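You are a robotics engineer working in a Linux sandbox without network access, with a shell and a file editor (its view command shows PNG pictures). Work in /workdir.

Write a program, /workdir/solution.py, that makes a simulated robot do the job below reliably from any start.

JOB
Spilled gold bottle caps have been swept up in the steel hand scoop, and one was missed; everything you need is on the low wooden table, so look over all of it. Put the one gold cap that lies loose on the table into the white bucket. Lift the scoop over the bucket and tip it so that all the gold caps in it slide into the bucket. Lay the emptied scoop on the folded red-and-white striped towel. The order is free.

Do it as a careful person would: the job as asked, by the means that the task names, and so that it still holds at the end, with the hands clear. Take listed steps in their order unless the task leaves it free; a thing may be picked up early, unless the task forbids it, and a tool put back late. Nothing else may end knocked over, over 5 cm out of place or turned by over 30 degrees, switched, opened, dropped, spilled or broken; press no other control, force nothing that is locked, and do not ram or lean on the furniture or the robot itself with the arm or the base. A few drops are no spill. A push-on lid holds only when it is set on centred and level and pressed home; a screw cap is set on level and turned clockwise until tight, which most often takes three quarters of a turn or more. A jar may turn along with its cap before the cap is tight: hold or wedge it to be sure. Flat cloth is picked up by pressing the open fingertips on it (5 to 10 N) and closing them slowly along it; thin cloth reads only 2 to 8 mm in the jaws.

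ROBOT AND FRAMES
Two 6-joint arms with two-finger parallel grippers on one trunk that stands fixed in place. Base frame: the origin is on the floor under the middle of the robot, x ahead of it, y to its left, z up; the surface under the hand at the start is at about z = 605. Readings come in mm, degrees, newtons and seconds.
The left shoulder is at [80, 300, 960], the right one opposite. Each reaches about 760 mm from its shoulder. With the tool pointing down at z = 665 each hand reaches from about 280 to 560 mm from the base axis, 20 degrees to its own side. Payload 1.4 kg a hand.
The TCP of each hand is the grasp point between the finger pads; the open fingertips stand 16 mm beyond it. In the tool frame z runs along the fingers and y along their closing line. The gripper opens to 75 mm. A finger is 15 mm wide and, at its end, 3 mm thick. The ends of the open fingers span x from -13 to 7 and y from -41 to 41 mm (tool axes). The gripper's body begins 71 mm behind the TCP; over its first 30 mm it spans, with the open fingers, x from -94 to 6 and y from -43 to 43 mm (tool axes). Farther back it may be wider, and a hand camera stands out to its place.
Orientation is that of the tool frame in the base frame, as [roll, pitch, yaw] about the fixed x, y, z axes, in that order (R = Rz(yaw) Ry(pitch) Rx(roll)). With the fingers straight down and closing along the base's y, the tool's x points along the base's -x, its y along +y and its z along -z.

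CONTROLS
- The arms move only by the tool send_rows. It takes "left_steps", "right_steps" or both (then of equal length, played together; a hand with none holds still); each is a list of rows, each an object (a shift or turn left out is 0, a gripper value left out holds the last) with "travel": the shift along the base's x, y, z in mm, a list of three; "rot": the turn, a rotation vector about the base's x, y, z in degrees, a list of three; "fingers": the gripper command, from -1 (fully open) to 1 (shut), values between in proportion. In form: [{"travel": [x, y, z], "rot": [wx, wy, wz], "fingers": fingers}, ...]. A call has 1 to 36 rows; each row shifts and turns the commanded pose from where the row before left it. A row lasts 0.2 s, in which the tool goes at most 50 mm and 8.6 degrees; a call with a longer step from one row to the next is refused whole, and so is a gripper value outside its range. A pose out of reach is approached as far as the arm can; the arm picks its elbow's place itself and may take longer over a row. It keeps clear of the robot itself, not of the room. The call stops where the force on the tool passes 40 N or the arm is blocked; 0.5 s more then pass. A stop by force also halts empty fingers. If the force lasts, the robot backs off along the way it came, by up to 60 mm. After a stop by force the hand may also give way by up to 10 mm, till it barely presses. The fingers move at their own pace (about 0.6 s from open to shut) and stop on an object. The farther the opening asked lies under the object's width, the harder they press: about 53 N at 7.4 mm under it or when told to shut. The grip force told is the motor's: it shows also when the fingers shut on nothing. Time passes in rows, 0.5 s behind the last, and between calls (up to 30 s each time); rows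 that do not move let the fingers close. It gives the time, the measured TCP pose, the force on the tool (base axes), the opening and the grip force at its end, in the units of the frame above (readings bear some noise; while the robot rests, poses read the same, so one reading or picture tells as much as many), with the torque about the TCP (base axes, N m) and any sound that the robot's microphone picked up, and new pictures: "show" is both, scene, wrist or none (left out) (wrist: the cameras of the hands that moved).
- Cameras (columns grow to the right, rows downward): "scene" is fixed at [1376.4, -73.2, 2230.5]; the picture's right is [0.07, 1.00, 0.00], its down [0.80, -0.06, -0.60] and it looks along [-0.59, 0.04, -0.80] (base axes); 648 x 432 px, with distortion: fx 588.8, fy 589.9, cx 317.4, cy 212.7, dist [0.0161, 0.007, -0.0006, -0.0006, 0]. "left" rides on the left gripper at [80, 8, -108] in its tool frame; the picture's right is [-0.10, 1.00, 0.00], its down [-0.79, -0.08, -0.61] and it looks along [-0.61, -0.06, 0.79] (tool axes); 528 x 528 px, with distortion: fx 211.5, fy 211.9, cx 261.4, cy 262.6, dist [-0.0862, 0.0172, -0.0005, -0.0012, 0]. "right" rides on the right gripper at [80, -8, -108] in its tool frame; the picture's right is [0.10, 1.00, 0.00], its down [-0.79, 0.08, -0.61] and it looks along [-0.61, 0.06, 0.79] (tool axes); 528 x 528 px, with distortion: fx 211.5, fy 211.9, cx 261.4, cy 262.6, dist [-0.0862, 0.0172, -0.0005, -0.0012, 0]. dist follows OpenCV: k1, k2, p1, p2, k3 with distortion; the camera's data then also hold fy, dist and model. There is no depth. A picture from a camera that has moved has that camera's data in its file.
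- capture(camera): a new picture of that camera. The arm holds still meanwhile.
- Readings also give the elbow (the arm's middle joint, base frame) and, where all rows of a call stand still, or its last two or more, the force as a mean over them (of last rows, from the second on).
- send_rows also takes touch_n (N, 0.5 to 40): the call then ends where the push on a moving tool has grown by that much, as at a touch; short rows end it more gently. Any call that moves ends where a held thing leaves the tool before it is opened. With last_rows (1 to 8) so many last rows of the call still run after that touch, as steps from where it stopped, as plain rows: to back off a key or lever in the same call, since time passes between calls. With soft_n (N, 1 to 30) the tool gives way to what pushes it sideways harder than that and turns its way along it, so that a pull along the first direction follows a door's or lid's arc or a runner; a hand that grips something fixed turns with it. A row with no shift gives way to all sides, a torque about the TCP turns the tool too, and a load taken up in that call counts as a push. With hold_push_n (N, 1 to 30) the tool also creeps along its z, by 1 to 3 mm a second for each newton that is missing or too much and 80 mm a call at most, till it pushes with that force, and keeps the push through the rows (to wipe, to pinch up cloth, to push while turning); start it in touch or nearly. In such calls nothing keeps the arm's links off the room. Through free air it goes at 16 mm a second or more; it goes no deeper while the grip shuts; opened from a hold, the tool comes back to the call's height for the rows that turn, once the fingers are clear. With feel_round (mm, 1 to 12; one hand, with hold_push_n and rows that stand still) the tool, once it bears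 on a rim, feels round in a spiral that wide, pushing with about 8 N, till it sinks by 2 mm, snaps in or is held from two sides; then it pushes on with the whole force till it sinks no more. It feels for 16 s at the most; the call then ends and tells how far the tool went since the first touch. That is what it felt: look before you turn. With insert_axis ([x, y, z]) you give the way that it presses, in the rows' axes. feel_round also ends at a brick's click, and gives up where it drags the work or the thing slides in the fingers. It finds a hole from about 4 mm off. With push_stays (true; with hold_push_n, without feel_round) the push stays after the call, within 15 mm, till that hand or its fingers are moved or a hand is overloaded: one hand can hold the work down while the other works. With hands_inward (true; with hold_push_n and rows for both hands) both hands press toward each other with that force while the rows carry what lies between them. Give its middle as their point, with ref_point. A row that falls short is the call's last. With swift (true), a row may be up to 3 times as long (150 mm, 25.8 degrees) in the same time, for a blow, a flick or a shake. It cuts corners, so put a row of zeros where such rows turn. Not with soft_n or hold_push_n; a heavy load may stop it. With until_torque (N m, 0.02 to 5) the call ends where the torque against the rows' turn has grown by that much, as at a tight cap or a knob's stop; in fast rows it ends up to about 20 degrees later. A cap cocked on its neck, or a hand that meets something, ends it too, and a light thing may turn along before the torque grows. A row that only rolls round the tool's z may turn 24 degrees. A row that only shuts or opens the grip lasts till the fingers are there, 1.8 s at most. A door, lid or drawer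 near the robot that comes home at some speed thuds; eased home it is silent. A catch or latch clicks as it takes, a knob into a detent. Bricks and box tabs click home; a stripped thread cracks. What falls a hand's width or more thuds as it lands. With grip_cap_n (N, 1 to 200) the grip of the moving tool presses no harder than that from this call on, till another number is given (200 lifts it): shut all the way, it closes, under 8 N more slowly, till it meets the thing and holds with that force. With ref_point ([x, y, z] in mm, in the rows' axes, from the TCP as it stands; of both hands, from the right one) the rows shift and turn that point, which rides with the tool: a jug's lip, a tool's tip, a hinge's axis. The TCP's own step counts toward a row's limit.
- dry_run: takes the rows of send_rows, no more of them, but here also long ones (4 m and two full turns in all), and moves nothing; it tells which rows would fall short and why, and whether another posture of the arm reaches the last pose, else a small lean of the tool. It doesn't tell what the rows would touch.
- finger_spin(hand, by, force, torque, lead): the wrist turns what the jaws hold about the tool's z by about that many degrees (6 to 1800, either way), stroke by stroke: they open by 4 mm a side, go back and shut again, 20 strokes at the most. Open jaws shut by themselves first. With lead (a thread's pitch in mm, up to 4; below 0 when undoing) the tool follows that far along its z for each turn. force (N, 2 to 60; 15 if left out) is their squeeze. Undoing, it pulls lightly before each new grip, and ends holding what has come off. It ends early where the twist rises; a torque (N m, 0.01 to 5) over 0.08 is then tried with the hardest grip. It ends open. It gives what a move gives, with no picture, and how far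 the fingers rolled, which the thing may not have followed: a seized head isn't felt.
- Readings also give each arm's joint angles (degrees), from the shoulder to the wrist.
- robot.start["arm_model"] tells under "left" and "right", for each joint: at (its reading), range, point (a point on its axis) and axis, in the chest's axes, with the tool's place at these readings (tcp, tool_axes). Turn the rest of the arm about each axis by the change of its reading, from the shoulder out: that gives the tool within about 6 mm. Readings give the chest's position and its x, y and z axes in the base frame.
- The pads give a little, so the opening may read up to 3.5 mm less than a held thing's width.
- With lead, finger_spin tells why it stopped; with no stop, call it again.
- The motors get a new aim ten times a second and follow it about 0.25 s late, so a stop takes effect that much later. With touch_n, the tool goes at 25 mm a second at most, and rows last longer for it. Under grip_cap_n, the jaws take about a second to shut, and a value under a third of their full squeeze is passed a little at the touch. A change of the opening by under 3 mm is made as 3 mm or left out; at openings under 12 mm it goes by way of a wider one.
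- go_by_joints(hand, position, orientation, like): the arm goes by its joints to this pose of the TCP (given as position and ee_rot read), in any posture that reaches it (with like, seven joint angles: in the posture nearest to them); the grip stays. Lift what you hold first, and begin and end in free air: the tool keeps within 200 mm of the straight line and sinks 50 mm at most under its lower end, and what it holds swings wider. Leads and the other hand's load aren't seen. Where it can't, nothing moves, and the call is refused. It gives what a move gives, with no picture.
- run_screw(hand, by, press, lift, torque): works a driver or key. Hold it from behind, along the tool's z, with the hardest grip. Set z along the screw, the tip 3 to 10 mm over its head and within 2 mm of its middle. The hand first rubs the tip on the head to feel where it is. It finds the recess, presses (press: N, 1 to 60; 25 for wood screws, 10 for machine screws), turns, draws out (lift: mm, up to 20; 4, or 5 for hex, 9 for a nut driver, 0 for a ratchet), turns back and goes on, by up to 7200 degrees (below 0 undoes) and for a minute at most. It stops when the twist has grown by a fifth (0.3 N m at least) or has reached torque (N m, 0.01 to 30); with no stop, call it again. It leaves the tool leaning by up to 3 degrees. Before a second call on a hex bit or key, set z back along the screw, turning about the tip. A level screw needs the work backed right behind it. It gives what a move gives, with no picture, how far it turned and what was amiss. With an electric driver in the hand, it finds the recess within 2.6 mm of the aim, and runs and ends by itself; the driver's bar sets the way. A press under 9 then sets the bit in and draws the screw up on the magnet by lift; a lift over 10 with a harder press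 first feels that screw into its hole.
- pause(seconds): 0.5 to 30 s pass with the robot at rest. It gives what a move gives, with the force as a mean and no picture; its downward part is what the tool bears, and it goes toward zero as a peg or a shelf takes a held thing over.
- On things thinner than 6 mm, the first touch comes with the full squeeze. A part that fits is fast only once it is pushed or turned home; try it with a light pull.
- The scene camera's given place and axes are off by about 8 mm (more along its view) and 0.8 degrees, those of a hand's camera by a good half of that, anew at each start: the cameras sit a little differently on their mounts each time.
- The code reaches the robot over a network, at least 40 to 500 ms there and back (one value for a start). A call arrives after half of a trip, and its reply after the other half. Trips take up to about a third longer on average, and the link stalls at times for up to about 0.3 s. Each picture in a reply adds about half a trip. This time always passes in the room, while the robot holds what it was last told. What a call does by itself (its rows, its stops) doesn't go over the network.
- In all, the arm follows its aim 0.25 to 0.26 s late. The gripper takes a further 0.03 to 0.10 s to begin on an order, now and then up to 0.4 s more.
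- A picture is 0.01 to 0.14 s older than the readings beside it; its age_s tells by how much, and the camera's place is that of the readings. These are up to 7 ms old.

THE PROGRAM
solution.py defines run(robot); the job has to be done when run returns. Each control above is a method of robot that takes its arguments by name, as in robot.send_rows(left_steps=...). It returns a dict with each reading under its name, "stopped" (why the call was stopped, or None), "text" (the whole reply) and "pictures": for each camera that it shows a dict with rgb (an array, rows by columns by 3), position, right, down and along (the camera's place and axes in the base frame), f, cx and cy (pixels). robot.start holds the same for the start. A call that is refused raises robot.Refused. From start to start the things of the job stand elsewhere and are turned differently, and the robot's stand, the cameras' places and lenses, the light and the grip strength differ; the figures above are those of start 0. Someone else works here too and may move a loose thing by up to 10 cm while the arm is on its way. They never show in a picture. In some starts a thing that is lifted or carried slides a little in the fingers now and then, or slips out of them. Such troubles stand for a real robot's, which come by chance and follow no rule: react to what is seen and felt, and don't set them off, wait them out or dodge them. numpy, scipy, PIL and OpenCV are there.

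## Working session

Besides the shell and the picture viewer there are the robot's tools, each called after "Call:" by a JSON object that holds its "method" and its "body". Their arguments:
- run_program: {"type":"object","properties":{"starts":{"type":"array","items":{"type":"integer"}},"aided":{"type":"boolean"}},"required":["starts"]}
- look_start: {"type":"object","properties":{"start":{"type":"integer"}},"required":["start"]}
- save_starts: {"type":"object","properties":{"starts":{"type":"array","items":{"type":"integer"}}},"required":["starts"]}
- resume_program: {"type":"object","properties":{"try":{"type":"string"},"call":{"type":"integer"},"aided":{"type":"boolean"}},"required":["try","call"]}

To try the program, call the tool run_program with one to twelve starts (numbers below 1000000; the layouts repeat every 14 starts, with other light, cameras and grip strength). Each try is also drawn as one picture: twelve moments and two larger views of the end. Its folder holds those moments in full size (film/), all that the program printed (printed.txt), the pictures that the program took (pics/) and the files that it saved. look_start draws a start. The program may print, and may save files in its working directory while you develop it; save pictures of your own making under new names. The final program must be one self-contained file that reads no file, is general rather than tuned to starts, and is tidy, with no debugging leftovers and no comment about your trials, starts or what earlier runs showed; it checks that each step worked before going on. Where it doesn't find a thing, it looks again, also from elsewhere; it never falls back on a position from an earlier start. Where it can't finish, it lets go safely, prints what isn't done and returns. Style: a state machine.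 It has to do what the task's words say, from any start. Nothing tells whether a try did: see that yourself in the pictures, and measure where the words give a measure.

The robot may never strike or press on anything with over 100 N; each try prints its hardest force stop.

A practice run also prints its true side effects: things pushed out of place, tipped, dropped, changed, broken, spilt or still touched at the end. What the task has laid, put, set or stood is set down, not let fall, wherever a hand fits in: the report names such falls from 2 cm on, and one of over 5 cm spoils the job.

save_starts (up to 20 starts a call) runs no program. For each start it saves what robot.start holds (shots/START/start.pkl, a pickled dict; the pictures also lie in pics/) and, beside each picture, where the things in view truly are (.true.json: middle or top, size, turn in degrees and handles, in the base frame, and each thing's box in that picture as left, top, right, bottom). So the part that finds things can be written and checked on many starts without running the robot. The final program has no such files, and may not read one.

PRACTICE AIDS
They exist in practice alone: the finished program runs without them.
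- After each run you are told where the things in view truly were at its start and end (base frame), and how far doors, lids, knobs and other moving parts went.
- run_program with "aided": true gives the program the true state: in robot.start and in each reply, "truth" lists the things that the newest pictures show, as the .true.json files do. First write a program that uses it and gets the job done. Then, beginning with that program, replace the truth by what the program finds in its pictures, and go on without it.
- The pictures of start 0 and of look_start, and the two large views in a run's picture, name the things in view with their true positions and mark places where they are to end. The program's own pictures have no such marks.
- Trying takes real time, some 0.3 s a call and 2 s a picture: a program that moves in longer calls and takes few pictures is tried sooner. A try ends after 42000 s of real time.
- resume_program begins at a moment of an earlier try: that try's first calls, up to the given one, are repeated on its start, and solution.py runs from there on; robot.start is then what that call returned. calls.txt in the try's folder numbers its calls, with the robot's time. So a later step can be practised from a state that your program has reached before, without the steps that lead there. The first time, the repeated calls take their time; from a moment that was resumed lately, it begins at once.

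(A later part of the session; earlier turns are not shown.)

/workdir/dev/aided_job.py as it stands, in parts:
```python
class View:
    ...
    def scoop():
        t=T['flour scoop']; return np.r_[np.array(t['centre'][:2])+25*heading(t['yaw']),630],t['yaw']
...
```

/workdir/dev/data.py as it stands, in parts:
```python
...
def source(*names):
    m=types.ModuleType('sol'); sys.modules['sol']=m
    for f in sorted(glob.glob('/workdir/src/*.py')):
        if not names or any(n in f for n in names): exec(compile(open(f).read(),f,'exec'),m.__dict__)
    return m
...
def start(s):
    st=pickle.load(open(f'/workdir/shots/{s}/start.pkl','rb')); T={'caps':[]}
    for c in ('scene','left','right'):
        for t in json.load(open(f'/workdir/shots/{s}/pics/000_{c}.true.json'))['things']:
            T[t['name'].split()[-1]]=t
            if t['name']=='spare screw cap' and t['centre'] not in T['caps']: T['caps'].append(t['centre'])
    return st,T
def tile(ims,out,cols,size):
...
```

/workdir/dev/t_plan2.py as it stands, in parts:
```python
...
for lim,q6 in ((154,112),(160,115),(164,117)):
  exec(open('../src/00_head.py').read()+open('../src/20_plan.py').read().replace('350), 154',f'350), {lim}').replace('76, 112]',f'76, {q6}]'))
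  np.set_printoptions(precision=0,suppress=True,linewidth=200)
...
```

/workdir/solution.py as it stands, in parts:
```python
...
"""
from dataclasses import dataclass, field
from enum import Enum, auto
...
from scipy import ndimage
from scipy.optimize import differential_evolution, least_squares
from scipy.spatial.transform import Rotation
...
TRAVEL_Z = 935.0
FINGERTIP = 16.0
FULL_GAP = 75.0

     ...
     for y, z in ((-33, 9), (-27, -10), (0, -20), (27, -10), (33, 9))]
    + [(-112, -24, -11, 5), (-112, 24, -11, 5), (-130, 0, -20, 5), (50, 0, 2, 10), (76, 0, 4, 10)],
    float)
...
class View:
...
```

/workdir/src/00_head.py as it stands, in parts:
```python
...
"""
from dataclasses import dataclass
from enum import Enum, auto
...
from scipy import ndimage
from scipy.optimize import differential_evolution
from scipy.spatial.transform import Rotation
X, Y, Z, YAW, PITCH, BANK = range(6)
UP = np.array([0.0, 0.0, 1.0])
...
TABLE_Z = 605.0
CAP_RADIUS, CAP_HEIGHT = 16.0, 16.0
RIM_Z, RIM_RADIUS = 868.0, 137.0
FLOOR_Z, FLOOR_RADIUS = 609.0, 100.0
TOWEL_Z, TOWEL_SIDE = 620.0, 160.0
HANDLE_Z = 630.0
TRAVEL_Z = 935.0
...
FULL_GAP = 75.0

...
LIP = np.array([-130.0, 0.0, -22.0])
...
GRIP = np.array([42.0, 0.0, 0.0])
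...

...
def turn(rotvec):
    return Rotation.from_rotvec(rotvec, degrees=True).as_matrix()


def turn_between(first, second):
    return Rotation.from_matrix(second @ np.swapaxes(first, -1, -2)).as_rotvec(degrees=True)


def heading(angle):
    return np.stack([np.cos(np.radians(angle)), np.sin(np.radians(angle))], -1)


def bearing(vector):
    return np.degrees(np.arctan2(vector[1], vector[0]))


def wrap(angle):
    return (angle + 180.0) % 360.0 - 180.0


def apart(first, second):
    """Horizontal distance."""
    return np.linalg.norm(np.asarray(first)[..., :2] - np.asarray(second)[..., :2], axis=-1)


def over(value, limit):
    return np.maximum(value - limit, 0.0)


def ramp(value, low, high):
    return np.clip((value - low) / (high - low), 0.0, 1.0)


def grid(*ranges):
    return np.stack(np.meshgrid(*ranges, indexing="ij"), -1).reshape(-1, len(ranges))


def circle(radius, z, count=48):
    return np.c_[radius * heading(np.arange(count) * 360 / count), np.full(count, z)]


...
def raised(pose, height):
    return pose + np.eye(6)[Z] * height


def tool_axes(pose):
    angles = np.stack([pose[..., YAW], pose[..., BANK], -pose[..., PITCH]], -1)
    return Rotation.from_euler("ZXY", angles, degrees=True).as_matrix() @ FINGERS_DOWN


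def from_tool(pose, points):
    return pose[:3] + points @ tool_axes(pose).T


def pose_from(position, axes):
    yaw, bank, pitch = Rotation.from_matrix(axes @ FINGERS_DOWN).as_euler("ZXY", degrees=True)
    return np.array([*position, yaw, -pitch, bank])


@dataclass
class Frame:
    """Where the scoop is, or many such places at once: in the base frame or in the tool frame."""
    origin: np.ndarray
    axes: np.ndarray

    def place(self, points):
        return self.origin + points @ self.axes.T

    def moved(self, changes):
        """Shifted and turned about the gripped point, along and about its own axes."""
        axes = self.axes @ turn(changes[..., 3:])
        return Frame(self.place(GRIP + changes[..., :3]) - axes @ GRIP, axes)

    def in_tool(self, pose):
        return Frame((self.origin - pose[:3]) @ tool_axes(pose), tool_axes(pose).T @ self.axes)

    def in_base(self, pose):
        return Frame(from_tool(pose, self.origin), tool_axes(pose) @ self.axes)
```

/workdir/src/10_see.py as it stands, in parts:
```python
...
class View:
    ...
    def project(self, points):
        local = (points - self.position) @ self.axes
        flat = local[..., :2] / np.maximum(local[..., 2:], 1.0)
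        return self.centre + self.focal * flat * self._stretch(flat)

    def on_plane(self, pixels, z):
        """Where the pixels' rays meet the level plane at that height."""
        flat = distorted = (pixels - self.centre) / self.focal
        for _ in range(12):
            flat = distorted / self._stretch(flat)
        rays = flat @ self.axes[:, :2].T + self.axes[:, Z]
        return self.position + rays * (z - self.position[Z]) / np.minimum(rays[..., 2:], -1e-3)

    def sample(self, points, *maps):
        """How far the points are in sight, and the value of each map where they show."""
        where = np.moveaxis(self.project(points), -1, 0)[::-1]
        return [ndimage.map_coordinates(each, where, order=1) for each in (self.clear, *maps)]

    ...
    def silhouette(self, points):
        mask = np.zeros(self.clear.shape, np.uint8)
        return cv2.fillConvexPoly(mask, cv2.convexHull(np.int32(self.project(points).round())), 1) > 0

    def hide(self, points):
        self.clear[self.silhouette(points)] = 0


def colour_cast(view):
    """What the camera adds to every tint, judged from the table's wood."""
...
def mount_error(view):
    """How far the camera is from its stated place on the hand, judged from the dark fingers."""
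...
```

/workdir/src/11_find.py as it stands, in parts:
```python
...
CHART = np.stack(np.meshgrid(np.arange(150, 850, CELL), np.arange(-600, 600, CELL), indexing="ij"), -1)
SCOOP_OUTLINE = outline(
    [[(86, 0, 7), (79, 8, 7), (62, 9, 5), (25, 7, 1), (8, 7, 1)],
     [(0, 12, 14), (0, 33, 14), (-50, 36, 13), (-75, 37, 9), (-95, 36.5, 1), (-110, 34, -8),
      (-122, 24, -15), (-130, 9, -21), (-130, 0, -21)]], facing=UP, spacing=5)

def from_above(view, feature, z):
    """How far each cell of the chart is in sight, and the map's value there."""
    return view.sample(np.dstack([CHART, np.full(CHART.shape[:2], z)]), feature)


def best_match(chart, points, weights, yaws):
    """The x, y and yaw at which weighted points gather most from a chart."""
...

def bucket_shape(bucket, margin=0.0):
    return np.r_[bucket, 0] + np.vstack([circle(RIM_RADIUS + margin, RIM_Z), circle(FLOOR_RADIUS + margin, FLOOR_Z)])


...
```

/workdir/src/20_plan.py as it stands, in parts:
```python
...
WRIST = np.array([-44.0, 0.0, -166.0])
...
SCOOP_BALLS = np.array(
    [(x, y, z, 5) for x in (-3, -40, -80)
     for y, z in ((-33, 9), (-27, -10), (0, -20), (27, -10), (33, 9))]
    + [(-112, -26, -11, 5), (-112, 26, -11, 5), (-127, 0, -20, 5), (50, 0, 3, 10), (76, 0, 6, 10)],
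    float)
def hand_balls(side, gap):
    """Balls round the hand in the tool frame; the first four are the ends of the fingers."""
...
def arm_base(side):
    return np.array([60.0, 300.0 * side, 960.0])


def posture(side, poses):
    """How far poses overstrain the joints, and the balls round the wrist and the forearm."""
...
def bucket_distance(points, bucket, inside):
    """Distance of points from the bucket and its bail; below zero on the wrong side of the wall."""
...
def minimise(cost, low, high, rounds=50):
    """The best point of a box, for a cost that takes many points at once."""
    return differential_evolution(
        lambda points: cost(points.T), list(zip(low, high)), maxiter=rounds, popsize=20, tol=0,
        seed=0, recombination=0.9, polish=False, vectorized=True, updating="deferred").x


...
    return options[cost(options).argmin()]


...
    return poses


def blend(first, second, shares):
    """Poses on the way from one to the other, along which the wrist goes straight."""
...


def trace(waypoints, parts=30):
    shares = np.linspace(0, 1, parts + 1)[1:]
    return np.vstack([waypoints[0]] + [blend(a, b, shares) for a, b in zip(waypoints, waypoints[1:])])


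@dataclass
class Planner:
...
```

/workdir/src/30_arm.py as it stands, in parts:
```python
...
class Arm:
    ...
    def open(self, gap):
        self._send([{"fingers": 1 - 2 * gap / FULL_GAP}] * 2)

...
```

```bash
cd /workdir && python - <<'E'
p='src/20_plan.py'; s=open(p).read()
s=s[:s.index('@dataclass\nclass Planner')]
s=s.replace('''[(-112, -24, -11, 5), (-112, 24, -11, 5), (-130, 0, -20, 5), (50, 0, 2, 10), (76, 0, 4, 10)]''','''[(-112, -26, -11, 5), (-112, 26, -11, 5), (-127, 0, -20, 5), (50, 0, 3, 10), (76, 0, 6, 10)]''')
s+='''@dataclass
class Planner:
    """Finds poses that one arm reaches while it and a held scoop keep off the bucket and the table."""
    side: int
    bucket: np.ndarray
    gap: float
    hold: Frame = None

    def judge(self, poses):
        """For each pose: the strain on the joints and the room left round the arm."""
        strain, centres, radii = posture(self.side, poses)
        balls, may_touch, lead = hand_balls(self.side, self.gap), 4, np.zeros(3)
        if self.hold is not None:
            balls = np.vstack([np.c_[self.hold.place(SCOOP_BALLS[:, :3]), SCOOP_BALLS[:, 3]], balls])
            may_touch, lead = may_touch + len(SCOOP_BALLS), self.hold.place(LIP)
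        axes = tool_axes(poses)
        centres = np.concatenate([poses[:, None, :3] + balls[:, :3] @ np.swapaxes(axes, 1, 2), centres], 1)
        radii = np.r_[balls[:, 3], radii]
        room = (centres[..., Z] - radii)[:, may_touch:].min(1) - TABLE_Z + 10
        if self.bucket is not None:
            inside = apart(poses[:, :3] + axes @ lead, self.bucket)[:, None] < FLOOR_RADIUS + 10
            room = np.minimum(room, (bucket_distance(centres, self.bucket, inside) - radii).min(1))
        return strain, room

    def cost(self, poses, ample=35.0):
        strain, room = self.judge(poses)
        return 5 * strain + over(ample, room) + 2 * over(12.0, room)

    def allows(self, poses, least_room=0.0):
        strain, room = self.judge(np.array(poses))
        return strain.max() < 8 and room.min() > least_room

    def eased(self, pose, before, low, high, ample=35.0):
        """The pose, changed within bounds so that it and the way to it are in reach and clear."""
        def cost(trials):
            change = ((trials - pose) * [1, 1, 1, 2, 4, 4]) ** 2
            return self.cost(trials, ample) + self.cost((trials + before) / 2, ample) + 0.012 * change.sum(1)

        return minimise(cost, low, high, rounds=20) if cost(pose[None]) > 0 else pose

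    def shaft(self, bottom):
        """Poses from the bottom one up to the travel height."""
        step = np.array([40, 40, 0, 15, 8, 8] if self.hold is None else [40, 40, 0, 15, 0, 0])
        poses = [bottom]
        for z in np.linspace(bottom[Z], TRAVEL_Z, 10)[1:]:
            straight = raised(poses[-1], z - poses[-1][Z])
            play = step * (0.5 if len(poses) == 1 else 1)
            poses.append(self.eased(straight, poses[-1], straight - play, straight + play))
        return np.array(poses)

    def route(self, start, goal):
        """Waypoints from one pose above the bucket's height to another."""
        play = np.array([90, 90, 0, 0, 20, 20] if self.hold is None else [90, 90, 0, 20, 4, 8])
        poses = [start]
        for pose in blend(start, goal, np.arange(1, 6) / 6):
            poses.append(self.eased(pose, poses[-1], pose - play, raised(pose + play, 80), ample=60))
        return [*poses[1:], goal]

    def cap_grasp(self, cap):
        """The pose that has a lying cap between the ends of the fingers."""
        plain = bearing(cap - arm_base(self.side))

        def cost(angles):
            poses = bringing(PINCH, cap, angles)
            return (self.cost(poses) + self.cost(raised(poses, 45))
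                    + (abs(angles - [plain, 0, 0]) * [0.05, 0.5, 2.0]).sum(1) + 6 * over(abs(angles[:, 2]), 5))

        return bringing(PINCH, cap, best_of(cost, [plain - 115, -45, -12], [plain + 115, 50, 12], axis=0))

    def floor_pose(self, z):
        """The roomiest pose with the fingers at that height inside the bucket."""
        plain = bearing(self.bucket - arm_base(self.side)[:2])

        def cost(poses):
            return self.cost(poses) + 0.01 * (poses[:, PITCH] ** 2 + poses[:, BANK] ** 2)

        return best_of(cost, [*self.bucket - 70, z, plain - 125, -30, -30],
                       [*self.bucket + 70, z, plain + 125, 30, 30], axis=YAW, rounds=70)

    def handle_grasp(self, scoop):
        """The most upright pose that closes across the scoop's handle."""
        fixed = [*scoop.place(GRIP), bearing(scoop.axes[:, X])]

        def cost(poses):
            return (self.cost(poses) + self.cost(raised(poses, 55))
                    + 0.5 * abs(poses[:, PITCH] - 5) + 2 * abs(poses[:, BANK]))

        return minimise(cost, [*fixed, -25, -25], [*fixed, 36, 25], rounds=25)

    def level(self):
        """The yaw, pitch and bank at which the held scoop is level with its handle along x."""
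        return pose_from(np.zeros(3), self.hold.axes.T)[3:]

    def pour(self):
        """Poses that tip the held scoop from about level to nearly upright, its lip over the bucket."""
        heights = RIM_Z + np.array([70.0, 50.0, 20.0, -10.0, -30.0, -40.0])
        share = np.linspace(0, 1, len(heights))[:, None]

        def stages(trials):
            """Per stage: the lip's offset from the bucket's axis, and the scoop's yaw, tip and bank."""
            return trials[:, None, :5] * (1 - share) + trials[:, None, 5:] * share

        def poses(trials):
            chain = stages(trials).reshape(-1, 5)
            lips = np.c_[chain[:, :2] + self.bucket, np.tile(heights, len(trials))]
            return bringing(self.hold.place(LIP), lips, chain[:, 2:] + self.level())

        def cost(trials):
            first, last = trials[:, :5], trials[:, 5:]
            return (self.cost(poses(trials), 30).reshape(len(trials), -1).sum(1)
                    + (stages(trials) ** 2 @ [0.004, 0.004, 0, 0, 0.03]).sum(1)
                    + 0.2 * abs(first[:, 2] - last[:, 2]) + 0.05 * abs(first[:, 2]) + 2 * first[:, 3])

        yaw = 40 * self.side
        return poses(minimise(cost, [-75, -75, yaw - 90, -5, -18, -55, -55, yaw - 90, STEEP, -18],
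                              [75, 75, yaw + 90, 12, 18, 55, 55, yaw + 90, STEEP, 18], rounds=70)[None])

    def lay(self, towel):
        """The pose that rests the held scoop on the middle of the towel, by preference corner to corner."""
        def poses(angles):
            return bringing(self.hold.place(SOLE), [*towel[:2], TOWEL_Z + 1], angles + self.level())

        def cost(angles):
            return (self.cost(poses(angles), 50) + self.cost(raised(poses(angles), 100), 50)
                    + abs(angles) @ [0.05, 8, 3] + 0.2 * abs((angles[:, 0] - towel[2]) % 90 - 45))

        return poses(best_of(cost, [-120, -4, -12], [120, 6, 12], axis=0))


'''
s=s.replace('''@dataclass
class Planner''','''def best_of(cost, low, high, axis, parts=2, rounds=40):
    """As minimise, but with a search of its own for each slice of the box along one axis."""
    cuts = np.linspace(low[axis], high[axis], parts + 1)
    cut = np.arange(len(low)) == axis
    options = np.array([minimise(cost, np.where(cut, first, low), np.where(cut, last, high), rounds)
                        for first, last in zip(cuts, cuts[1:])])
    return options[cost(options).argmin()]


def bringing(point, target, angles):
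    """The poses with these angles that bring a point of the tool frame to the target."""
    poses = np.concatenate([np.zeros_like(angles), angles], -1)
    poses[..., :3] = target - tool_axes(poses) @ point
    return poses


def blend(first, second, shares):
    """Poses on the way from one to the other, along which the wrist goes straight."""
    wrists = from_tool(first, WRIST) + np.outer(shares, from_tool(second, WRIST) - from_tool(first, WRIST))
    return bringing(WRIST, wrists, first[3:] + np.outer(shares, second[3:] - first[3:]))


def trace(waypoints, parts=30):
    shares = np.linspace(0, 1, parts + 1)[1:]
    return np.vstack([waypoints[0]] + [blend(a, b, shares) for a, b in zip(waypoints, waypoints[1:])])


@dataclass
class Planner''')
open(p,'w').write(s)
p='src/00_head.py'; s=open(p).read()
s=s.replace('''GRIP = np.array([42.0, 0.0, 0.0])''','''SOLE = np.array([-33.0, 0.0, -25.0])
GRIP = np.array([42.0, 0.0, 0.0])
STEEP = 82.0''').replace('''FINGERTIP = 16.0
''','''PINCH = np.array([-2.0, 0.0, 8.0])
''').replace("import dataclass, field","import dataclass").replace("differential_evolution, least_squares","differential_evolution")
open(p,'w').write(s)
E
cat > dev/t_plan3.py <<'E'
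import sys,time; sys.path.insert(0,'/workdir/dev')
from data import *
S=source('00_','20_'); np.set_printoptions(precision=0,suppress=True,linewidth=220)
def J(P,ps): 
    a,b=P.judge(S.trace(list(ps),4)); return f'{a.max():.0f}/{b.min():.0f}'
seen=set()
for s in range(14):
    st,T=start(s); B=np.array(T['bucket']['centre'][:2],float)
    if tuple(B) in seen: continue
    seen.add(tuple(B))
    sc=S.Frame(np.r_[np.array(T['scoop']['centre'][:2])+[21,0],630],np.eye(3))
    g=S.Planner(1,B,60).handle_grasp(sc)
    for droop in (0,22):
        t=time.time()
        P=S.Planner(1,B,20,sc.moved(np.r_[0,0,0,0,-droop,0.]).in_tool(g))
        up=S.Planner(1,B,20,sc.in_tool(g)).shaft(g); po=P.pour(); r=P.route(up[-1],po[0]); dn=P.shaft(P.lay(np.r_[T['towel']['centre'][:2],0])); r2=P.route(po[0],dn[-1])
        lip=[S.apart(S.from_tool(p,P.hold.place(S.LIP)),B) for p in po]
        print(s,B,droop,'g',g[4:],'up',J(P,up),'rt',J(P,[up[-1],*r]),'po',J(P,po),po[0],po[-1],f'lip{lip[0]:.0f},{lip[-1]:.0f}','rt',J(P,[po[0],*r2]),'dn',J(P,dn),dn[0][3:],round(time.time()-t,1))
E
python dev/t_plan3.py | sed 's/\. / /g; s/\.\]/]/g; s/  */ /g'
```

```text
0 [550 -50] 0 g [7 0] up 0/60 rt 0/57 po 0/30 [542 146 945 84 2 -18] [496 3 993 26 89 -18] lip34,32 rt 0/57 dn 0/35 [55 7 0] 1.8
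0 [550 -50] 22 g [7 0] up 0/60 rt 0/55 po 0/41 [555 131 945 82 -20 -18] [488 8 993 46 67 -18] lip20,32 rt 0/55 dn 0/38 [ 45 -15 0] 2.0
1 [ 500 -100] 0 g [ 5 -0] up 0/59 rt 0/56 po 0/30 [517 94 945 77 0 -18] [462 -43 995 21 87 -16] lip32,27 rt 0/56 dn 0/35 [59 5 -0] 1.7
1 [ 500 -100] 22 g [ 5 -0] up 0/59 rt 0/54 po 0/47 [527 76 945 75 -22 -17] [450 -39 993 40 65 -18] lip18,26 rt 0/54 dn 0/38 [ 45 -17 -0] 1.7
2 [500 0] 0 g [ 5 -0] up 0/59 rt 0/54 po 0/34 [548 168 945 68 0 -15] [ 493 22 1001 28 87 -5] lip18,6 rt 0/54 dn 0/38 [46 5 -0] 1.6
2 [500 0] 22 g [ 5 -0] up 0/59 rt 0/54 po 0/54 [519 176 945 80 -22 -12] [475 32 998 46 65 -11] lip10,6 rt 0/54 dn 0/38 [ 45 -17 -0] 1.7
3 [ 511 -127] 0 g [ 5 -0] up 0/59 rt 0/58 po 0/31 [488 88 945 82 0 -18] [470 -59 993 20 87 -18] lip62,31 rt 0/58 dn 0/75 [45 5 -0] 1.2
3 [ 511 -127] 22 g [ 5 -0] up 0/59 rt 0/57 po 0/30 [527 69 945 72 -22 -18] [453 -48 993 39 65 -18] lip46,44 rt 0/57 dn 0/64 [ 45 -17 -0] 1.4
4 [500 -50] 0 g [ 5 -0] up 0/59 rt 0/55 po 0/31 [518 132 945 77 -0 -18] [487 -20 999 25 87 -10] lip23,4 rt 0/55 dn 0/35 [53 5 0] 1.5
4 [500 -50] 22 g [ 5 -0] up 0/59 rt 0/54 po 0/54 [520 127 945 80 -22 -13] [460 -6 995 43 65 -16] lip12,12 rt 0/54 dn 0/38 [ 45 -17 -0] 1.4
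9 [ 550 -100] 0 g [ 8 -0] up 0/60 rt 0/58 po 0/30 [535 118 945 75 3 -18] [493 -34 993 23 90 -18] lip76,41 rt 0/58 dn 0/35 [64 8 -0] 1.3
9 [ 550 -100] 22 g [ 8 -0] up 0/60 rt 0/57 po 0/27 [534 103 945 73 -19 -18] [485 -28 993 40 68 -18] lip74,44 rt 0/58 dn 0/38 [ 45 -14 -0] 1.5
10 [600 -50] 0 g [18 0] up 0/58 rt 0/59 po 1/13 [545 169 945 87 13 -18] [550 15 993 2 100 -18] lip77,52 rt 0/59 dn 0/34 [74 18 0] 1.4
10 [600 -50] 22 g [18 0] up 0/58 rt 0/60 po 0/27 [492 173 945 102 -8 -18] [547 14 993 18 78 -18] lip88,41 rt 0/60 dn 0/38 [45 -4 0] 1.4
```

```bash
cd /workdir && python - <<'E'
p='src/20_plan.py'; s=open(p).read()
s=s.replace("[70.0, 50.0, 20.0, -10.0, -30.0, -40.0]","[70.0, 50.0, 20.0, -5.0, -20.0, -25.0]")
s=s.replace("+ 0.05 * abs(first[:, 2]) + 2 * first[:, 3])","+ 0.05 * abs(first[:, 2])\n                    + 2 * first[:, 3] - 3 * last[:, 3])")
s=s.replace("yaw - 90, STEEP, -18","yaw - 90, 74, -18").replace("yaw + 90, STEEP, 18","yaw + 90, 84, 18")
open(p,'w').write(s)
p='src/00_head.py'; s=open(p).read()
s=s.replace("STEEP = 82.0\n","")
open(p,'w').write(s)
p='src/11_find.py'; s=open(p).read()
s=s[:s.index('def bucket_shape')]
s=s.replace('''

def from_above''','''SCOOP_BACK = np.linspace((-3, -34, 11), (0, 32, 17), 30)
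SCOOP_SIDES = np.vstack([np.linspace(SCOOP_BACK[0], (-60, -37.5, 9), 30),
                         np.linspace(SCOOP_BACK[-1], (-60, 35.5, 12.5), 30)])


def from_above''')
s+='''def bucket_shape(bucket, margin):
    return [*bucket, 0] + np.vstack([circle(RIM_RADIUS + margin, RIM_Z), circle(FLOOR_RADIUS, FLOOR_Z)])


def bowl_shape(scoop, margin):
    return scoop.place(grid([LIP[X] - margin, margin], [-37 - margin, 37 + margin], [-22, 15]))


def find_bucket(view, near=None):
    """The x and y of the bucket's axis, from its white rim.

    Less of the rim has to show to confirm that the bucket still stands near a given place.
    """
    rim, normals = circle(RIM_RADIUS, 0, 72), circle(1, 0, 72)
    white = view.logs.min(2) + 0.5 * view.grey

    def falls(centres, width):
        return np.tanh(2 * view.steps(centres[:, None] + rim, normals, width, white)[0])

    def cost(centres):
        return 2e-4 * (centres[:, Z] - RIM_Z) ** 2 - falls(centres, 1.5).mean(1) - falls(centres, 4).mean(1)

    middle, span, least = (view.pose[:2], 280, 0.38) if near is None else (near, 7, 0.1)
    trials = [*middle, RIM_Z] + grid(*[np.arange(-span, span + 1, 7.0)] * 2, [0])
    rough = trials[falls(trials, 10).sum(1).argmax()]
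    centre = minimise(cost, rough - 18, rough + 18, rounds=25)
    opening = centre + np.vstack([circle(radius, 0) for radius in (40, 80, 120)])
    needed = max(least, 0.52 * view.sample(centre + rim)[0].mean())
    if (falls(centre[None], 4) > 0.2).mean() > needed and view.share(opening, view.grey) > 0.8:
        return centre[:2]
    return None


def gold_patches(view, z):
    """For each patch of gold: where it is if it lies at that height, and how many caps' area it has."""
    def hull(pixels):
        return cv2.moments(cv2.convexHull(np.float32(view.on_plane(pixels, z)[:, :2])))

    labels, _ = ndimage.label(cv2.morphologyEx(np.uint8(view.gold > 0.5), cv2.MORPH_OPEN, np.ones((3, 3))))
    cap = np.vstack([circle(CAP_RADIUS, sign * CAP_HEIGHT / 2) for sign in (-1, 1)])
    for index, box in enumerate(ndimage.find_objects(labels), 1):
        pixels = np.argwhere(labels[box] == index)[:, ::-1] + [box[1].start, box[0].start]
        seen = hull(pixels)
        if len(pixels) >= 30 and seen["m00"] > 0 and view.clear[box].mean() > 0.3:
            middle = np.array([seen["m10"] / seen["m00"], seen["m01"] / seen["m00"], z])
            if apart(middle, view.position) < 4 * (view.position[Z] - z):
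                yield middle, seen["m00"] / hull(view.project(middle + cap))["m00"]


def find_cap(view, near, within):
    """The middle of the cap on the table that is nearest to a place."""
    caps = [middle for middle, area in gold_patches(view, TABLE_Z + CAP_HEIGHT / 2)
            if 0.45 < area < 2.6 and apart(middle, near) < within]
    return min(caps, key=lambda cap: apart(cap, near), default=None)


def shows_gold(view, shape):
    """Whether a good part of a cap shows where the picture has that shape."""
    radius = CAP_RADIUS * view.focal[X] / np.linalg.norm(shape.mean(0) - view.position)
    gold = cv2.morphologyEx(np.uint8(view.gold * view.clear > 0.5), cv2.MORPH_OPEN, np.ones((3, 3)))
    return gold[view.silhouette(shape)].sum() > 0.2 * np.pi * radius ** 2


def find_scoop(view):
    """The frame of the lying scoop, from the shape that it cuts out of the wood or the red stripes."""
    points, normals = SCOOP_OUTLINE
    handle, left = points[:, X] > 0, points[:, Y] > 0
    ground = np.maximum(view.wood, view.red)
    colours = 2 * view.logs.mean(2), 4 * view.tint[..., 0], 6 * view.tint[..., 1]

    def steps(frames, width, *maps):
        return view.steps(frames.place(points), frames.turned(normals), width, *maps)

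    def sharpness(frames):
        return np.mean([np.tanh(np.linalg.norm(steps(frames, width, *colours), axis=0))
                        for width in (1.0, 2.5)], axis=(0, -1))

    def cost(changes):
        frames = rough.moved(changes)
        return 0.3 * steps(frames, 4, ground)[0].mean(1) - sharpness(frames)

    sight, chart = from_above(view, ground, HANDLE_Z + 8)
    x, y, yaw = best_match(sight * (chart - 0.5), np.vstack([points + 7 * normals, points - 5 * normals]),
                           np.r_[1 + handle, -1 - handle], np.arange(-180, 180, 6))
    rough = Frame(np.array([x, y, HANDLE_Z]), turn(yaw * UP))
    on_towel = view.share(rough.place((points + 10 * normals)[~handle]), view.red) > 0.12
    rough.origin = view.on_plane(view.project(rough.origin), HANDLE_Z + on_towel * (TOWEL_Z - TABLE_Z))
    play = np.array([14, 9, 0, 0, 0, 8])
    scoop = rough.moved(minimise(cost, -play, play, rounds=25))
    contrast = -steps(scoop, 4, ground)[0]
    stands_out = min(contrast[handle & left].mean(), contrast[handle & ~left].mean(), 4 * contrast[~handle].mean())
    return scoop if sharpness(scoop) > 0.33 and stands_out > (0.1 if on_towel else 0.45) else None


def find_hold(view, first_hold):
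    """How the scoop sits in the hand by now, from the edges of its back plate and its sides."""
    def sharp_edges(axis):
        slope = np.linalg.norm(np.gradient(np.dstack([view.logs.mean(2), 2 * view.tint]), axis=axis), axis=2)
        edges = ramp(ndimage.white_tophat(slope, np.roll([7, 1], axis)), 0.006, 0.04)
        return sum(weight * ndimage.gaussian_filter(edges, blur) for blur, weight in ((1, 1), (3, 1), (9, -0.6)))

    def cost(changes):
        frames = first_hold.in_base(view.pose).moved(changes)
        return (0.03 * np.hypot(1, changes / [3, 1, 2, 4, 4, 2]).sum(1)
                - view.sample(frames.place(SCOOP_BACK), across)[1].mean(1)
                - 2 * view.sample(frames.place(SCOOP_SIDES), along)[1].mean(1))

    across, along = sharp_edges(0), sharp_edges(1)
    change = best_of(cost, [-12, -2, -6, -14, -43, -11], [12, 2, 6, 14, 5, 11], axis=4, parts=8)
    return first_hold.moved(change * [1, 1, 1, 0, 1, 1]) if cost(change[None]) < -2.2 else None


def find_towel(view, near=None):
    """The x, y and yaw of the square of red stripes; a part of it is enough near a given place."""
    sight, red = from_above(view, view.red, TOWEL_Z)
    wood = from_above(view, view.wood, TOWEL_Z)[1]
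    disc = cv2.getStructuringElement(cv2.MORPH_ELLIPSE, (15, 15))
    cloth = cv2.morphologyEx(np.uint8(sight * red > 0.5), cv2.MORPH_CLOSE, disc)
    chart = sight * np.where(cloth, 1, -0.3 - wood)
    yaws, least_sight = np.arange(-45, 45, 6), 0.75
    if near is not None:
        chart -= 2e-6 * apart(CHART, near) ** 2
        yaws, least_sight = near[2] + np.arange(-12, 13, 4), 0.08
    square = grid(*[np.linspace(-0.48, 0.48, 52) * TOWEL_SIDE] * 2, [0])
    towel = best_match(chart - chart.min(), square, None, yaws)
    surface = [*towel[:2], TOWEL_Z] + square @ turn(towel[2] * UP).T
    if (view.sample(surface)[0].mean() > least_sight and view.share(surface, view.red) > 0.15
            and view.share(surface, view.grey) > 0.35):
        return towel
    return None


'''
open(p,'w').write(s)
p='src/00_head.py'; s=open(p).read()
s=s.replace('''    def place(self, points):
        return self.origin + points @ self.axes.T
''','''    def turned(self, vectors):
        return vectors @ np.swapaxes(self.axes, -1, -2)

    def place(self, points):
        return (self.origin if self.origin.ndim == 1 else self.origin[:, None]) + self.turned(points)
''')
open(p,'w').write(s)
E
cat > src/30_arm.py <<'E'
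# ---------------------------------------------------------------- the arms

class Setback(Exception):
    """A step did not work; the robot backs off, looks afresh and tries again."""


class Arm:
    """One arm with its camera: the last readings, the pose last told, and the way back up."""

    def __init__(self, robot, name):
        self.robot, self.name = robot, name
        self.side = 1 if name == "left" else -1
        self._read(robot.start)
        self.aim = self.pose.copy()
        self.way_out = [raised(self.pose, TRAVEL_Z - self.pose[Z])]
        self.cast = colour_cast(View(robot.start["pictures"][name], self.pose, self.gap))
        self.mount_errors = []
        self._calibrate(robot.start["pictures"][name])

    def _read(self, reply):
        axes = Rotation.from_euler("xyz", reply[self.name + "_ee_rot"], degrees=True).as_matrix()
        self.pose = pose_from(reply[self.name + "_position"], axes)
        self.gap = reply[self.name + "_finger_gap"]

    def _calibrate(self, picture):
        self.mount_errors.append(mount_error(View(picture, self.pose, self.gap, self.cast)))

    def _send(self, rows, **options):
        reply = self.robot.send_rows(**{self.name + "_steps": rows}, **options)
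        self._read(reply)
        return reply

    def _play(self, poses):
        """Sends poses as rows; tells whether they were all within reach."""
        for first in range(0, len(poses), 36):
            part = np.vstack([self.aim, poses[first:first + 36]])
            axes = tool_axes(part)
            reply = self._send([{"travel": shift.tolist(), "rot": rot.tolist()} for shift, rot
                                in zip(np.diff(part[:, :3], axis=0), turn_between(axes[:-1], axes[1:]))])
            self.aim = part[-1]
            if reply["stopped"] or "out of reach" in reply["text"]:
                self.aim = np.r_[self.pose[:3], self.aim[3:] + wrap(self.pose[3:] - self.aim[3:])]
                if reply["stopped"]:
                    raise Setback(reply["stopped"].split(";")[0])
                return False
        return True

    def _rows(self, waypoints, speed):
        path = trace([self.aim, *waypoints])
        axes = tool_axes(path)
        effort = np.maximum(np.linalg.norm(np.diff(path[:, :3], axis=0), axis=1) / (0.2 * speed),
                            np.linalg.norm(turn_between(axes[:-1], axes[1:]), axis=1) / (0.045 * speed))
        progress = np.r_[0, np.cumsum(effort + 1e-9)]
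        count = int(np.ceil(progress[-1])) + 2
        pace = np.minimum(3, np.minimum(np.arange(count) + 1, count - np.arange(count)))
        marks = np.cumsum(pace) / pace.sum() * progress[-1]
        return np.stack([np.interp(marks, progress, column) for column in path.T], 1)

    def move(self, waypoints, speed=160.0):
        """Goes through the waypoints, starting and ending gently."""
        if len(waypoints) and not self._play(self._rows(waypoints, speed)):
            if np.linalg.norm((waypoints[-1] - self.aim) * [1, 1, 1, 2, 2, 2]) > 60:
                raise Setback(f"the {self.name} arm cannot reach")
            self._play(self._rows(waypoints[-1:], speed))

    def retreat(self, speed=160.0):
        """Rises the way it came down."""
        self.move([pose for pose in self.way_out if pose[Z] > self.aim[Z] + 10], speed)
        self.way_out = []

    def lower(self, shaft, slack):
        """Sinks in short steps until it is slack under the shaft's bottom or rests on something.

        The soft arm is steered sideways onto the shaft.  A touch shows as a height that no
        longer follows the command.
        """
        free_lag = np.clip(self.pose[Z] - self.aim[Z], 2, 9)
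        for _ in range(16):
            height = self.pose[Z]
            left = height - shaft[0, Z] + slack
            if left < 2:
                break
            step = np.clip(left, 4, 8)
            goal = np.array([np.interp(height - step, shaft[:, Z], column) for column in shaft.T])
            goal[:2] = self.aim[:2] + 0.7 * (goal - self.pose)[:2]
            goal[Z] = self.aim[Z] - step
            self._play(blend(self.aim, goal, [0.5, 1.0]))
            pressed = self.pose[Z] - self.aim[Z] - free_lag
            if pressed > 14 or (pressed > 7 and height - self.pose[Z] < 1.5):
                self._play(blend(self.aim, raised(self.aim, pressed), [0.5, 1.0]))
                break

    def open(self, gap):
        self._send([{"fingers": 1 - 2 * gap / FULL_GAP}] * 2)

    def grip(self, force):
        self._send([{"fingers": 1.0}] * 3, grip_cap_n=force)

    def look(self):
        picture = self.robot.capture(camera=self.name)["pictures"][self.name]
        if len(self.mount_errors) < 5 and self.gap > 50 and self.pose[Z] > TABLE_Z + 100:
            self._calibrate(picture)
        return View(picture, self.pose, self.gap, self.cast, np.median(self.mount_errors, 0))


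E
cat > src/40_job.py <<'E'
# ---------------------------------------------------------------- the job

# Places to look from, for the left hand; the first is also where a hand waits.
STATIONS = np.array([(330, 330, 960, 0, 5, 0), (440, 60, 960, -32, 15, 0), (330, 130, 960, -32, -5, 0),
                     (500, 320, 950, 0, 22, 0), (470, 350, 940, -75, 0, 0)], float)
OPEN_GAP = 62.0
CAP_FORCE, FULL_FORCE = 20.0, 200.0
MOST_SETBACKS = 6


class State(Enum):
    SURVEY = auto()
    PICK_CAP = auto()
    PUT_CAP = auto()
    PICK_SCOOP = auto()
    POUR = auto()
    LAY_SCOOP = auto()
    RECOVER = auto()
    LET_GO = auto()
    FINISH = auto()
    DONE = auto()


class Job:
    """The state machine: each state is the method of that name, and returns the next state."""

    def __init__(self, robot):
        self.robot = robot
        self.arms = [Arm(robot, "right"), Arm(robot, "left")]
        self.arm = self.arms[0]
        self.bucket = self.towel = self.cap = self.scoop = None
        self.picked_from = self.first_hold = self.hold = None
        self.cap_in_bucket = self.scoop_empty = self.scoop_laid = self.maybe_spilled = False
        self.part = "bucket"
        self.setbacks = {"bucket": 0, "cap": 0, "scoop": 0}

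    def run(self):
        state = State.SURVEY
        while state is not State.DONE and sum(self.setbacks.values()) < 4 * MOST_SETBACKS:
            try:
                state = getattr(self, state.name.lower())()
            except (Setback, self.robot.Refused) as setback:
                print(f"{state.name}: {setback}")
                self.setbacks[self.part] += 1
                state = State.RECOVER
        self.report()

    # ------------------------------------------------------------ states

    def survey(self):
        """Looks over the table and chooses what to do next."""
        self.part = "bucket"
        if self.given_up():
            return State.FINISH
        if self.bucket is None:
            self.bucket = self.search(find_bucket, "bucket")
            self.measure_bucket(self.nearer_arm(self.bucket))
        if not self.scoop_laid:
            self.scoop = self.look_for(self.lying_scoop, self.arms[::-1])

        self.part = "cap"
        if not self.given_up():
            everywhere = self.maybe_spilled or not self.cap_in_bucket
            self.cap = self.look_for(self.loose_cap, self.arms, STATIONS if everywhere else STATIONS[:1])
            if self.cap is not None:
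                self.cap_in_bucket = False
                return State.PICK_CAP

        self.part = "scoop"
        if self.given_up() or (self.scoop_empty and self.scoop_laid):
            return State.FINISH
        if self.scoop is None:
            raise Setback("the scoop is not to be seen")
        return State.PICK_SCOOP

    def pick_cap(self):
        def plan():
            return self.checked(planner, planner.shaft(planner.cap_grasp(self.cap)), "cap")

        def correction(view):
            view.hide(bucket_shape(self.bucket, -30))
            last, self.cap = self.cap, find_cap(view, self.cap, 150)
            if self.cap is None:
                raise Setback("the cap is no longer there")
            return np.r_[self.cap - last, 0, 0, 0]

        arm = self.arm = min(self.arms, key=self.effort_for_cap)
        arm.open(OPEN_GAP)
        planner = self.planner(arm)
        self.grasp(plan, correction, slack=14, force=CAP_FORCE, widths=(12, 38))
        return State.PUT_CAP

    def put_cap(self):
        """Sets the cap down on the bucket's floor."""
        arm = self.arm
        arm.retreat()
        self.measure_bucket(arm)
        planner = Planner(arm.side, self.bucket, arm.gap + 10)
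        poses = (planner.floor_pose(FLOOR_Z + CAP_HEIGHT + 1 + lift) for lift in (0, 8, 14, 20, 28, 36))
        bottom = next((pose for pose in poses if planner.allows([pose], least_room=6)), None)
        if bottom is None:
            raise Setback("the hand does not get down into the bucket")
        shaft = planner.shaft(bottom)
        self.travel(arm, shaft[-1])
        shaft[:, :2] += self.confirm_bucket(arm.look()) - planner.bucket
        arm.way_out = shaft
        arm.move(shaft[:0:-1], speed=90)
        arm.lower(shaft, slack=10 if bottom[Z] < FLOOR_Z + 20 else 4)
        if arm.pose[Z] > FLOOR_Z + CAP_HEIGHT + 42:
            raise Setback("the hand is held up above the bucket's floor")
        self.release(planner.gap)
        arm.retreat(speed=110)
        if not shows_gold(arm.look(), [*self.bucket, 0] + circle(FLOOR_RADIUS + 20, FLOOR_Z)):
            raise Setback("no cap shows in the bucket")
        self.cap_in_bucket = True
        return State.SURVEY

    def pick_scoop(self):
        def plan():
            return self.checked(planner, planner.shaft(planner.handle_grasp(self.scoop)), "scoop's handle")

        def correction(view):
            last, self.scoop = self.scoop, find_scoop(view)
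            if self.scoop is None:
                raise Setback("the scoop is no longer there")
            return np.r_[self.scoop.place(GRIP) - last.place(GRIP), turn_between(last.axes, self.scoop.axes)[Z], 0, 0]

        arm = self.arm = self.nearer_arm(self.scoop.origin)
        if not self.scoop_laid:
            self.towel = self.search(self.whole_towel, "towel")
        self.measure_bucket(arm)
        arm.open(OPEN_GAP)
        planner = self.planner(arm)
        self.scoop_laid = False
        self.grasp(plan, correction, slack=0, force=FULL_FORCE, widths=(11, 27))
        self.hold = self.first_hold = self.scoop.in_tool(arm.pose)
        self.hold.origin[Y] -= self.hold.place(GRIP)[Y]
        return State.LAY_SCOOP if self.scoop_empty else State.POUR

    def pour(self):
        """Tips the scoop over the bucket, while the other hand's camera watches it run empty."""
        arm, watcher = self.arm, self.other(self.arm)
        arm.retreat(speed=100)
        self.look_past_scoop()
        for _ in range(3):
            planner = self.planner(arm)
            tipping = self.checked(planner, planner.pour(), "bucket's opening")
            self.travel(arm, tipping[0])
            self.confirm_bucket(self.look_past_scoop())
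            if self.lip_slid(planner) < 15:
                break
        arm.move(tipping[1:], speed=100)
        try:
            self.move_over(watcher, self.watching_pose(watcher))
            for _ in range(4):
                self.scoop_empty = not shows_gold(watcher.look(), bowl_shape(self.hold.in_base(arm.pose), 40))
                if self.scoop_empty:
                    return State.LAY_SCOOP
                arm.move([raised(tipping[-1], 25), tipping[-2], tipping[-1]] * 2, speed=180)
            raise Setback("a cap stays in the scoop")
        finally:
            if self.holding():
                self.look_past_scoop()
                arm.move(raised(tipping[::-1], self.lip_slid(planner)), speed=120)

    def lay_scoop(self):
        def plan():
            planner = self.planner(arm)
            return self.checked(planner, planner.shaft(planner.lay(self.towel)), "towel")

        def correction(view):
            planner = self.planner(arm)
            last, self.towel = self.towel, find_towel(self.look_past_scoop(view), near=self.towel)
            if self.towel is None:
                raise Setback("the towel is no longer there")
            return np.r_[(self.towel - last)[:2], 0, 0, 0, 0] if self.lip_slid(planner) < 15 else None

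        arm = self.arm
        arm.retreat(speed=100)
        if self.towel is None:
            self.towel = self.search(self.whole_towel, "towel")
        shaft = self.approach(plan, correction, levels=(3, 1))
        arm.lower(shaft, slack=0)
        if arm.pose[Z] > shaft[0, Z] + 25:
            raise Setback("the scoop is held up above the towel")
        self.scoop = self.hold.in_base(arm.pose)
        self.release(50)
        arm.move(shaft[1:4], speed=100)
        self.check_laid(shaft[3])
        return State.SURVEY

    def recover(self):
        """Backs off after a setback, and goes on from what the hand still holds."""
        if self.picked_from is not None and not self.holding():
            self.maybe_spilled = True
            self.release(OPEN_GAP)
        self.arm.retreat(speed=100)
        if not self.holding():
            self.bucket = None
            return State.SURVEY
        if self.given_up():
            return State.LET_GO
        self.bucket = self.search(find_bucket, "bucket")
        if self.hold is None:
            return State.PUT_CAP
        self.measure_bucket(self.other(self.arm))
        return State.LAY_SCOOP if self.scoop_empty else State.POUR

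    def let_go(self):
        """Sets what the hand holds down where it was picked up."""
        arm, shaft = self.arm, self.picked_from
        self.travel(arm, shaft[-1])
        arm.way_out = shaft
        arm.move(shaft[:1:-1], speed=100)
        arm.lower(shaft, slack=0)
        self.release(OPEN_GAP)
        return State.SURVEY

    def finish(self):
        for arm in self.arms:
            self.travel(arm, self.station(arm, STATIONS[0]))
        return State.DONE

    def report(self):
        left = [words for done, words in ((self.cap_in_bucket, "a loose cap is not in the bucket"),
                                          (self.scoop_empty, "the scoop is not emptied into the bucket"),
                                          (self.scoop_laid, "the scoop is not on the towel")) if not done]
        print("Not done: " + "; ".join(left) + "." if left else "The job is done.")

    # ------------------------------------------------------------ moving

    def given_up(self):
        return self.setbacks[self.part] >= MOST_SETBACKS

    def holding(self):
        return self.picked_from is not None and self.arm.gap > 8

    def other(self, arm):
        return self.arms[arm is self.arms[0]]

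    def nearer_arm(self, place):
        return min(self.arms, key=lambda arm: apart(arm_base(arm.side), place))

    def planner(self, arm):
        return Planner(arm.side, self.bucket, arm.gap, self.hold if arm is self.arm else None)

    def effort_for_cap(self, arm):
        planner = Planner(arm.side, self.bucket, OPEN_GAP)
        return planner.cost(planner.cap_grasp(self.cap)[None])[0] + 0.2 * apart(arm_base(arm.side), self.cap)

    @staticmethod
    def checked(planner, poses, what):
        if not planner.allows(poses):
            raise Setback(f"the arm does not get at the {what}")
        return poses

    @staticmethod
    def station(arm, pose):
        return pose * [1, arm.side, 1, arm.side, 1, arm.side]

    def watching_pose(self, arm):
        place = np.array([380.0, arm.side * max(300.0, arm.side * self.bucket[Y] + 270)])
        return np.array([*place, 1050, bearing(self.bucket - place), 48, 0])

    def move_over(self, arm, pose):
        """Rises, and goes to a pose above all that stands near."""
        arm.retreat()
        if abs(pose - arm.aim).max() > 1:
            arm.move(self.planner(arm).route(arm.aim, pose), speed=160 if self.hold is None else 120)

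    def travel(self, arm, pose):
        """As move_over, after the other hand has made room."""
        self.move_over(self.other(arm), self.station(self.other(arm), STATIONS[0]))
        self.move_over(arm, pose)

    def approach(self, plan, correction, levels):
        """Comes down a planned shaft, looks at each of these levels of it, and follows what it sees.

        A small correction shifts the shaft; after a large one, or None, it is planned anew.
        """
        arm = self.arm
        for _ in range(4):
            shaft = plan()
            top = shaft[levels[0]]
            across = [raised(arm.aim, top[Z] - arm.aim[Z]), top]
            if not (len(arm.way_out) and self.planner(arm).allows(trace([arm.aim, *across]), least_room=20)):
                self.travel(arm, shaft[-1])
                across = shaft[levels[0]:][::-1]
            arm.way_out = shaft
            arm.move(across)
            for level, lower in zip(levels, [*levels[1:], levels[-1]]):
                shift = correction(arm.look())
                if shift is None or np.linalg.norm(shift) > 20 or not self.planner(arm).allows(shaft[:level] + shift):
                    break
                shaft[:level + 1] += shift
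                arm.move(shaft[lower:max(level, lower + 1)][::-1], speed=100)
            else:
                return shaft
        raise Setback("the hand's goal does not stay put")

    def grasp(self, plan, correction, slack, force, widths):
        """Brings the fingers round a thing, makes sure that it is between them, and closes them."""
        arm = self.arm
        shaft = self.approach(plan, correction, levels=(4, 1))
        arm.lower(shaft, slack)
        off = shaft[0] + correction(arm.look()) - arm.pose
        if np.linalg.norm(off[:2]) > 10 or abs(off[Z]) > 16:
            raise Setback("the fingers are not round it")
        arm.grip(force)
        if not widths[0] < arm.gap < widths[1]:
            arm.open(OPEN_GAP)
            raise Setback("the fingers did not close on it")
        self.picked_from = shaft

    def release(self, gap):
        self.picked_from = self.hold = None
        self.arm.open(gap)

    # ------------------------------------------------------------ looking

    def look_for(self, find, arms, stations=STATIONS):
        """Looks from one place after another, with the free hands, until something is found."""
        for station in stations:
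            for arm in arms:
                if arm is not self.arm or self.hold is None:
                    self.travel(arm, self.station(arm, station))
                    found = find(arm.look())
                    if found is not None:
                        return found
        return None

    def search(self, find, what):
        found = self.look_for(find, [self.arm, self.other(self.arm)])
        if found is None:
            raise Setback(f"the {what} is not to be seen")
        return found

    def lying_scoop(self, view):
        view.hide(bucket_shape(self.bucket, 20))
        return find_scoop(view)

    def whole_towel(self, view):
        view.hide(bucket_shape(self.bucket, 20))
        return find_towel(view)

    def loose_cap(self, view):
        view.hide(bucket_shape(self.bucket, 0))
        if self.scoop is not None:
            view.hide(bowl_shape(self.scoop, 30))
        return find_cap(view, view.pose, 350)

    def measure_bucket(self, arm):
        """Measures the bucket from close above, as this arm's own readings have it."""
        base = arm_base(arm.side)[:2]
        yaw = bearing(self.bucket - base)
        self.travel(arm, np.array([*base + min(apart(self.bucket, base) - 45, 500) * heading(yaw), 950, yaw, 18, 0]))
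        found = find_bucket(arm.look())
        if found is None:
            raise Setback("the bucket is no longer there")
        self.bucket = found

    def confirm_bucket(self, view):
        found = find_bucket(view, near=self.bucket)
        if found is None:
            raise Setback("the bucket is no longer there")
        return found

    def look_past_scoop(self, view=None):
        """Notes how the scoop sits in the hand, and returns the view of the rest."""
        view = view or self.arm.look()
        self.hold = find_hold(view, self.first_hold) or self.hold
        view.hide(bowl_shape(self.hold.in_base(view.pose), 3))
        return view

    def lip_slid(self, planner):
        """How far the scoop's lip has moved in the hand since the planner was made."""
        return np.linalg.norm(self.hold.place(LIP) - planner.hold.place(LIP))

    def check_laid(self, above):
        """Looks at the whole of the scoop that has just been let go."""
        arm = self.arm
        wish = above - [*70 * heading(above[YAW]), 0, 0, above[PITCH], 0]
        play = np.array([30, 30, 0, 0, 8, 8])
        arm.move([self.planner(arm).eased(wish, above, wish - play, wish + play)])
        view = arm.look()
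        arm.move([above])
        self.scoop = find_scoop(view) or self.scoop
        self.scoop_empty = not shows_gold(view, bowl_shape(self.scoop, 0))
        view.hide(bowl_shape(self.scoop, 3))
        towel = find_towel(view, near=self.towel)
        self.scoop_laid = towel is not None and apart(self.scoop.place(SOLE), towel) < 40
        if not (self.scoop_empty and self.scoop_laid):
            raise Setback("the scoop does not lie empty on the towel")


def run(robot):
    Job(robot).run()
E
cat > dev/logger.py <<'E'


import pickle as _pickle, time as _time, builtins as _b, traceback as _tb
np.set_printoptions(precision=1, suppress=True, linewidth=220)
_lines = []
def _note(*a): _lines.append(' '.join(str(x) for x in a))
def print(*a): _note('>>>', *a); _b.print(*a)
class _Log:
    def __init__(s, robot):
        s.r = robot; s.start = robot.start; s.Refused = robot.Refused; s.items = []; s.last = robot.start; s.n = 0; s.seen = {}; s.np = 0
        s.keep(robot.start); s.truth(robot.start)
    def keep(s, o):
        import sys
        f = sys._getframe(2); names = []
        while f and len(names) < 9:
            n = f.f_code.co_name; f = f.f_back
            if n == 'run': break
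            if not n.startswith(('_', '<')) and n not in ('move', 'move_over', 'look'): names.append(n)
        e = {k: v for k, v in s.last.items() if k not in ('pictures', 'text')}
        e['truth'] = o.get('truth'); e['tag'] = '>'.join(names[::-1]); e['n'] = s.n
        e['pictures'] = {c: {**p, 'rgb': cv2.imencode('.png', np.array(p['rgb']))[1]} for c, p in o.get('pictures', {}).items()}
        s.np += len(e['pictures']); s.items.append(e); return e['tag']
    def truth(s, o):
        if o.get('truth'):
            tr = o['truth']; caps = [t['centre'] for t in tr if t['name'] == 'spare screw cap']
            now = {t['name'].split()[-1]: (t['centre'], t['yaw'], t['tilt']) for t in tr if t['name'] in ('bucket', 'flour scoop', 'folded tea towel')}
            now['caps'] = caps
            ch = {k: v for k, v in now.items() if s.seen.get(k) != v}; s.seen.update(now)
            if ch: _note('      truth', ch)
    def send_rows(s, **k):
        o = s.r.send_rows(**k); s.last = o; s.n += 1; tag = s.keep(o)
        h = 'left' if 'left_steps' in k else 'right'
        p = pose_from(o[h + '_position'], Rotation.from_euler('xyz', o[h + '_ee_rot'], degrees=True).as_matrix())
        _note(f"#{s.n} t{o['time']} {h[0]} {tag} n{len(k[h+'_steps'])} {p} F{o[h+'_contact_force']} g{o[h+'_finger_gap']}/{o[h+'_grasp_force']}",
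              ('STOP ' + o['stopped'][8:75]) if o['stopped'] else '', [l for l in o['text'].split('\n') if 'reach' in l or 'heard' in l or 'clear of' in l] or '')
        return o
    def capture(s, **k):
        o = s.r.capture(**k); s.n += 1; tag = s.keep(o); _note(f"#{s.n} capture {k['camera']} pic{s.np-1} {tag}"); s.truth(o); return o
def _watch(name):
    f = globals()[name]
    def _g(*a, **k):
        r = f(*a, **k)
        _note('     ', name, (r.origin, Rotation.from_matrix(r.axes if name != 'find_hold' else a[1].axes.T @ r.axes).as_euler('ZYX', degrees=True)) if isinstance(r, Frame) else r); return r
    globals()[name] = _g
for _n in 'find_bucket find_cap find_scoop find_hold find_towel shows_gold mount_error'.split(): _watch(_n)
def _prelude(log): pass
_run = run
def run(robot):
    log = _Log(robot)
    try: _prelude(log); _run(log)
    except Exception: print(_tb.format_exc()[-900:])
    finally:
        _pickle.dump(log.items, open('log.pkl', 'wb')); open('trace.txt', 'w').write('\n'.join(_lines) + '\n')
E
cat > dev/pr <<'E'
#!/bin/bash
cat /workdir/runs/$1/trace.txt | sed 's/array//g; s/\.0\b//g; s/  */ /g; s/\. / /g; s/\.\]/]/g' | cut -c1-${2:-200}
E
cat > dev/build <<'E'
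#!/bin/bash
cd /workdir; cat src/*.py "$@" > solution.py && python -c "import solution" && wc -l solution.py; rm -rf __pycache__
E
chmod +x dev/build; dev/build dev/logger.py; df -h /workdir | tail -1; du -sh runs
```

```text
1207 solution.py
/dev/vda        252G  2.0G   80G   3% /
531M	runs
```

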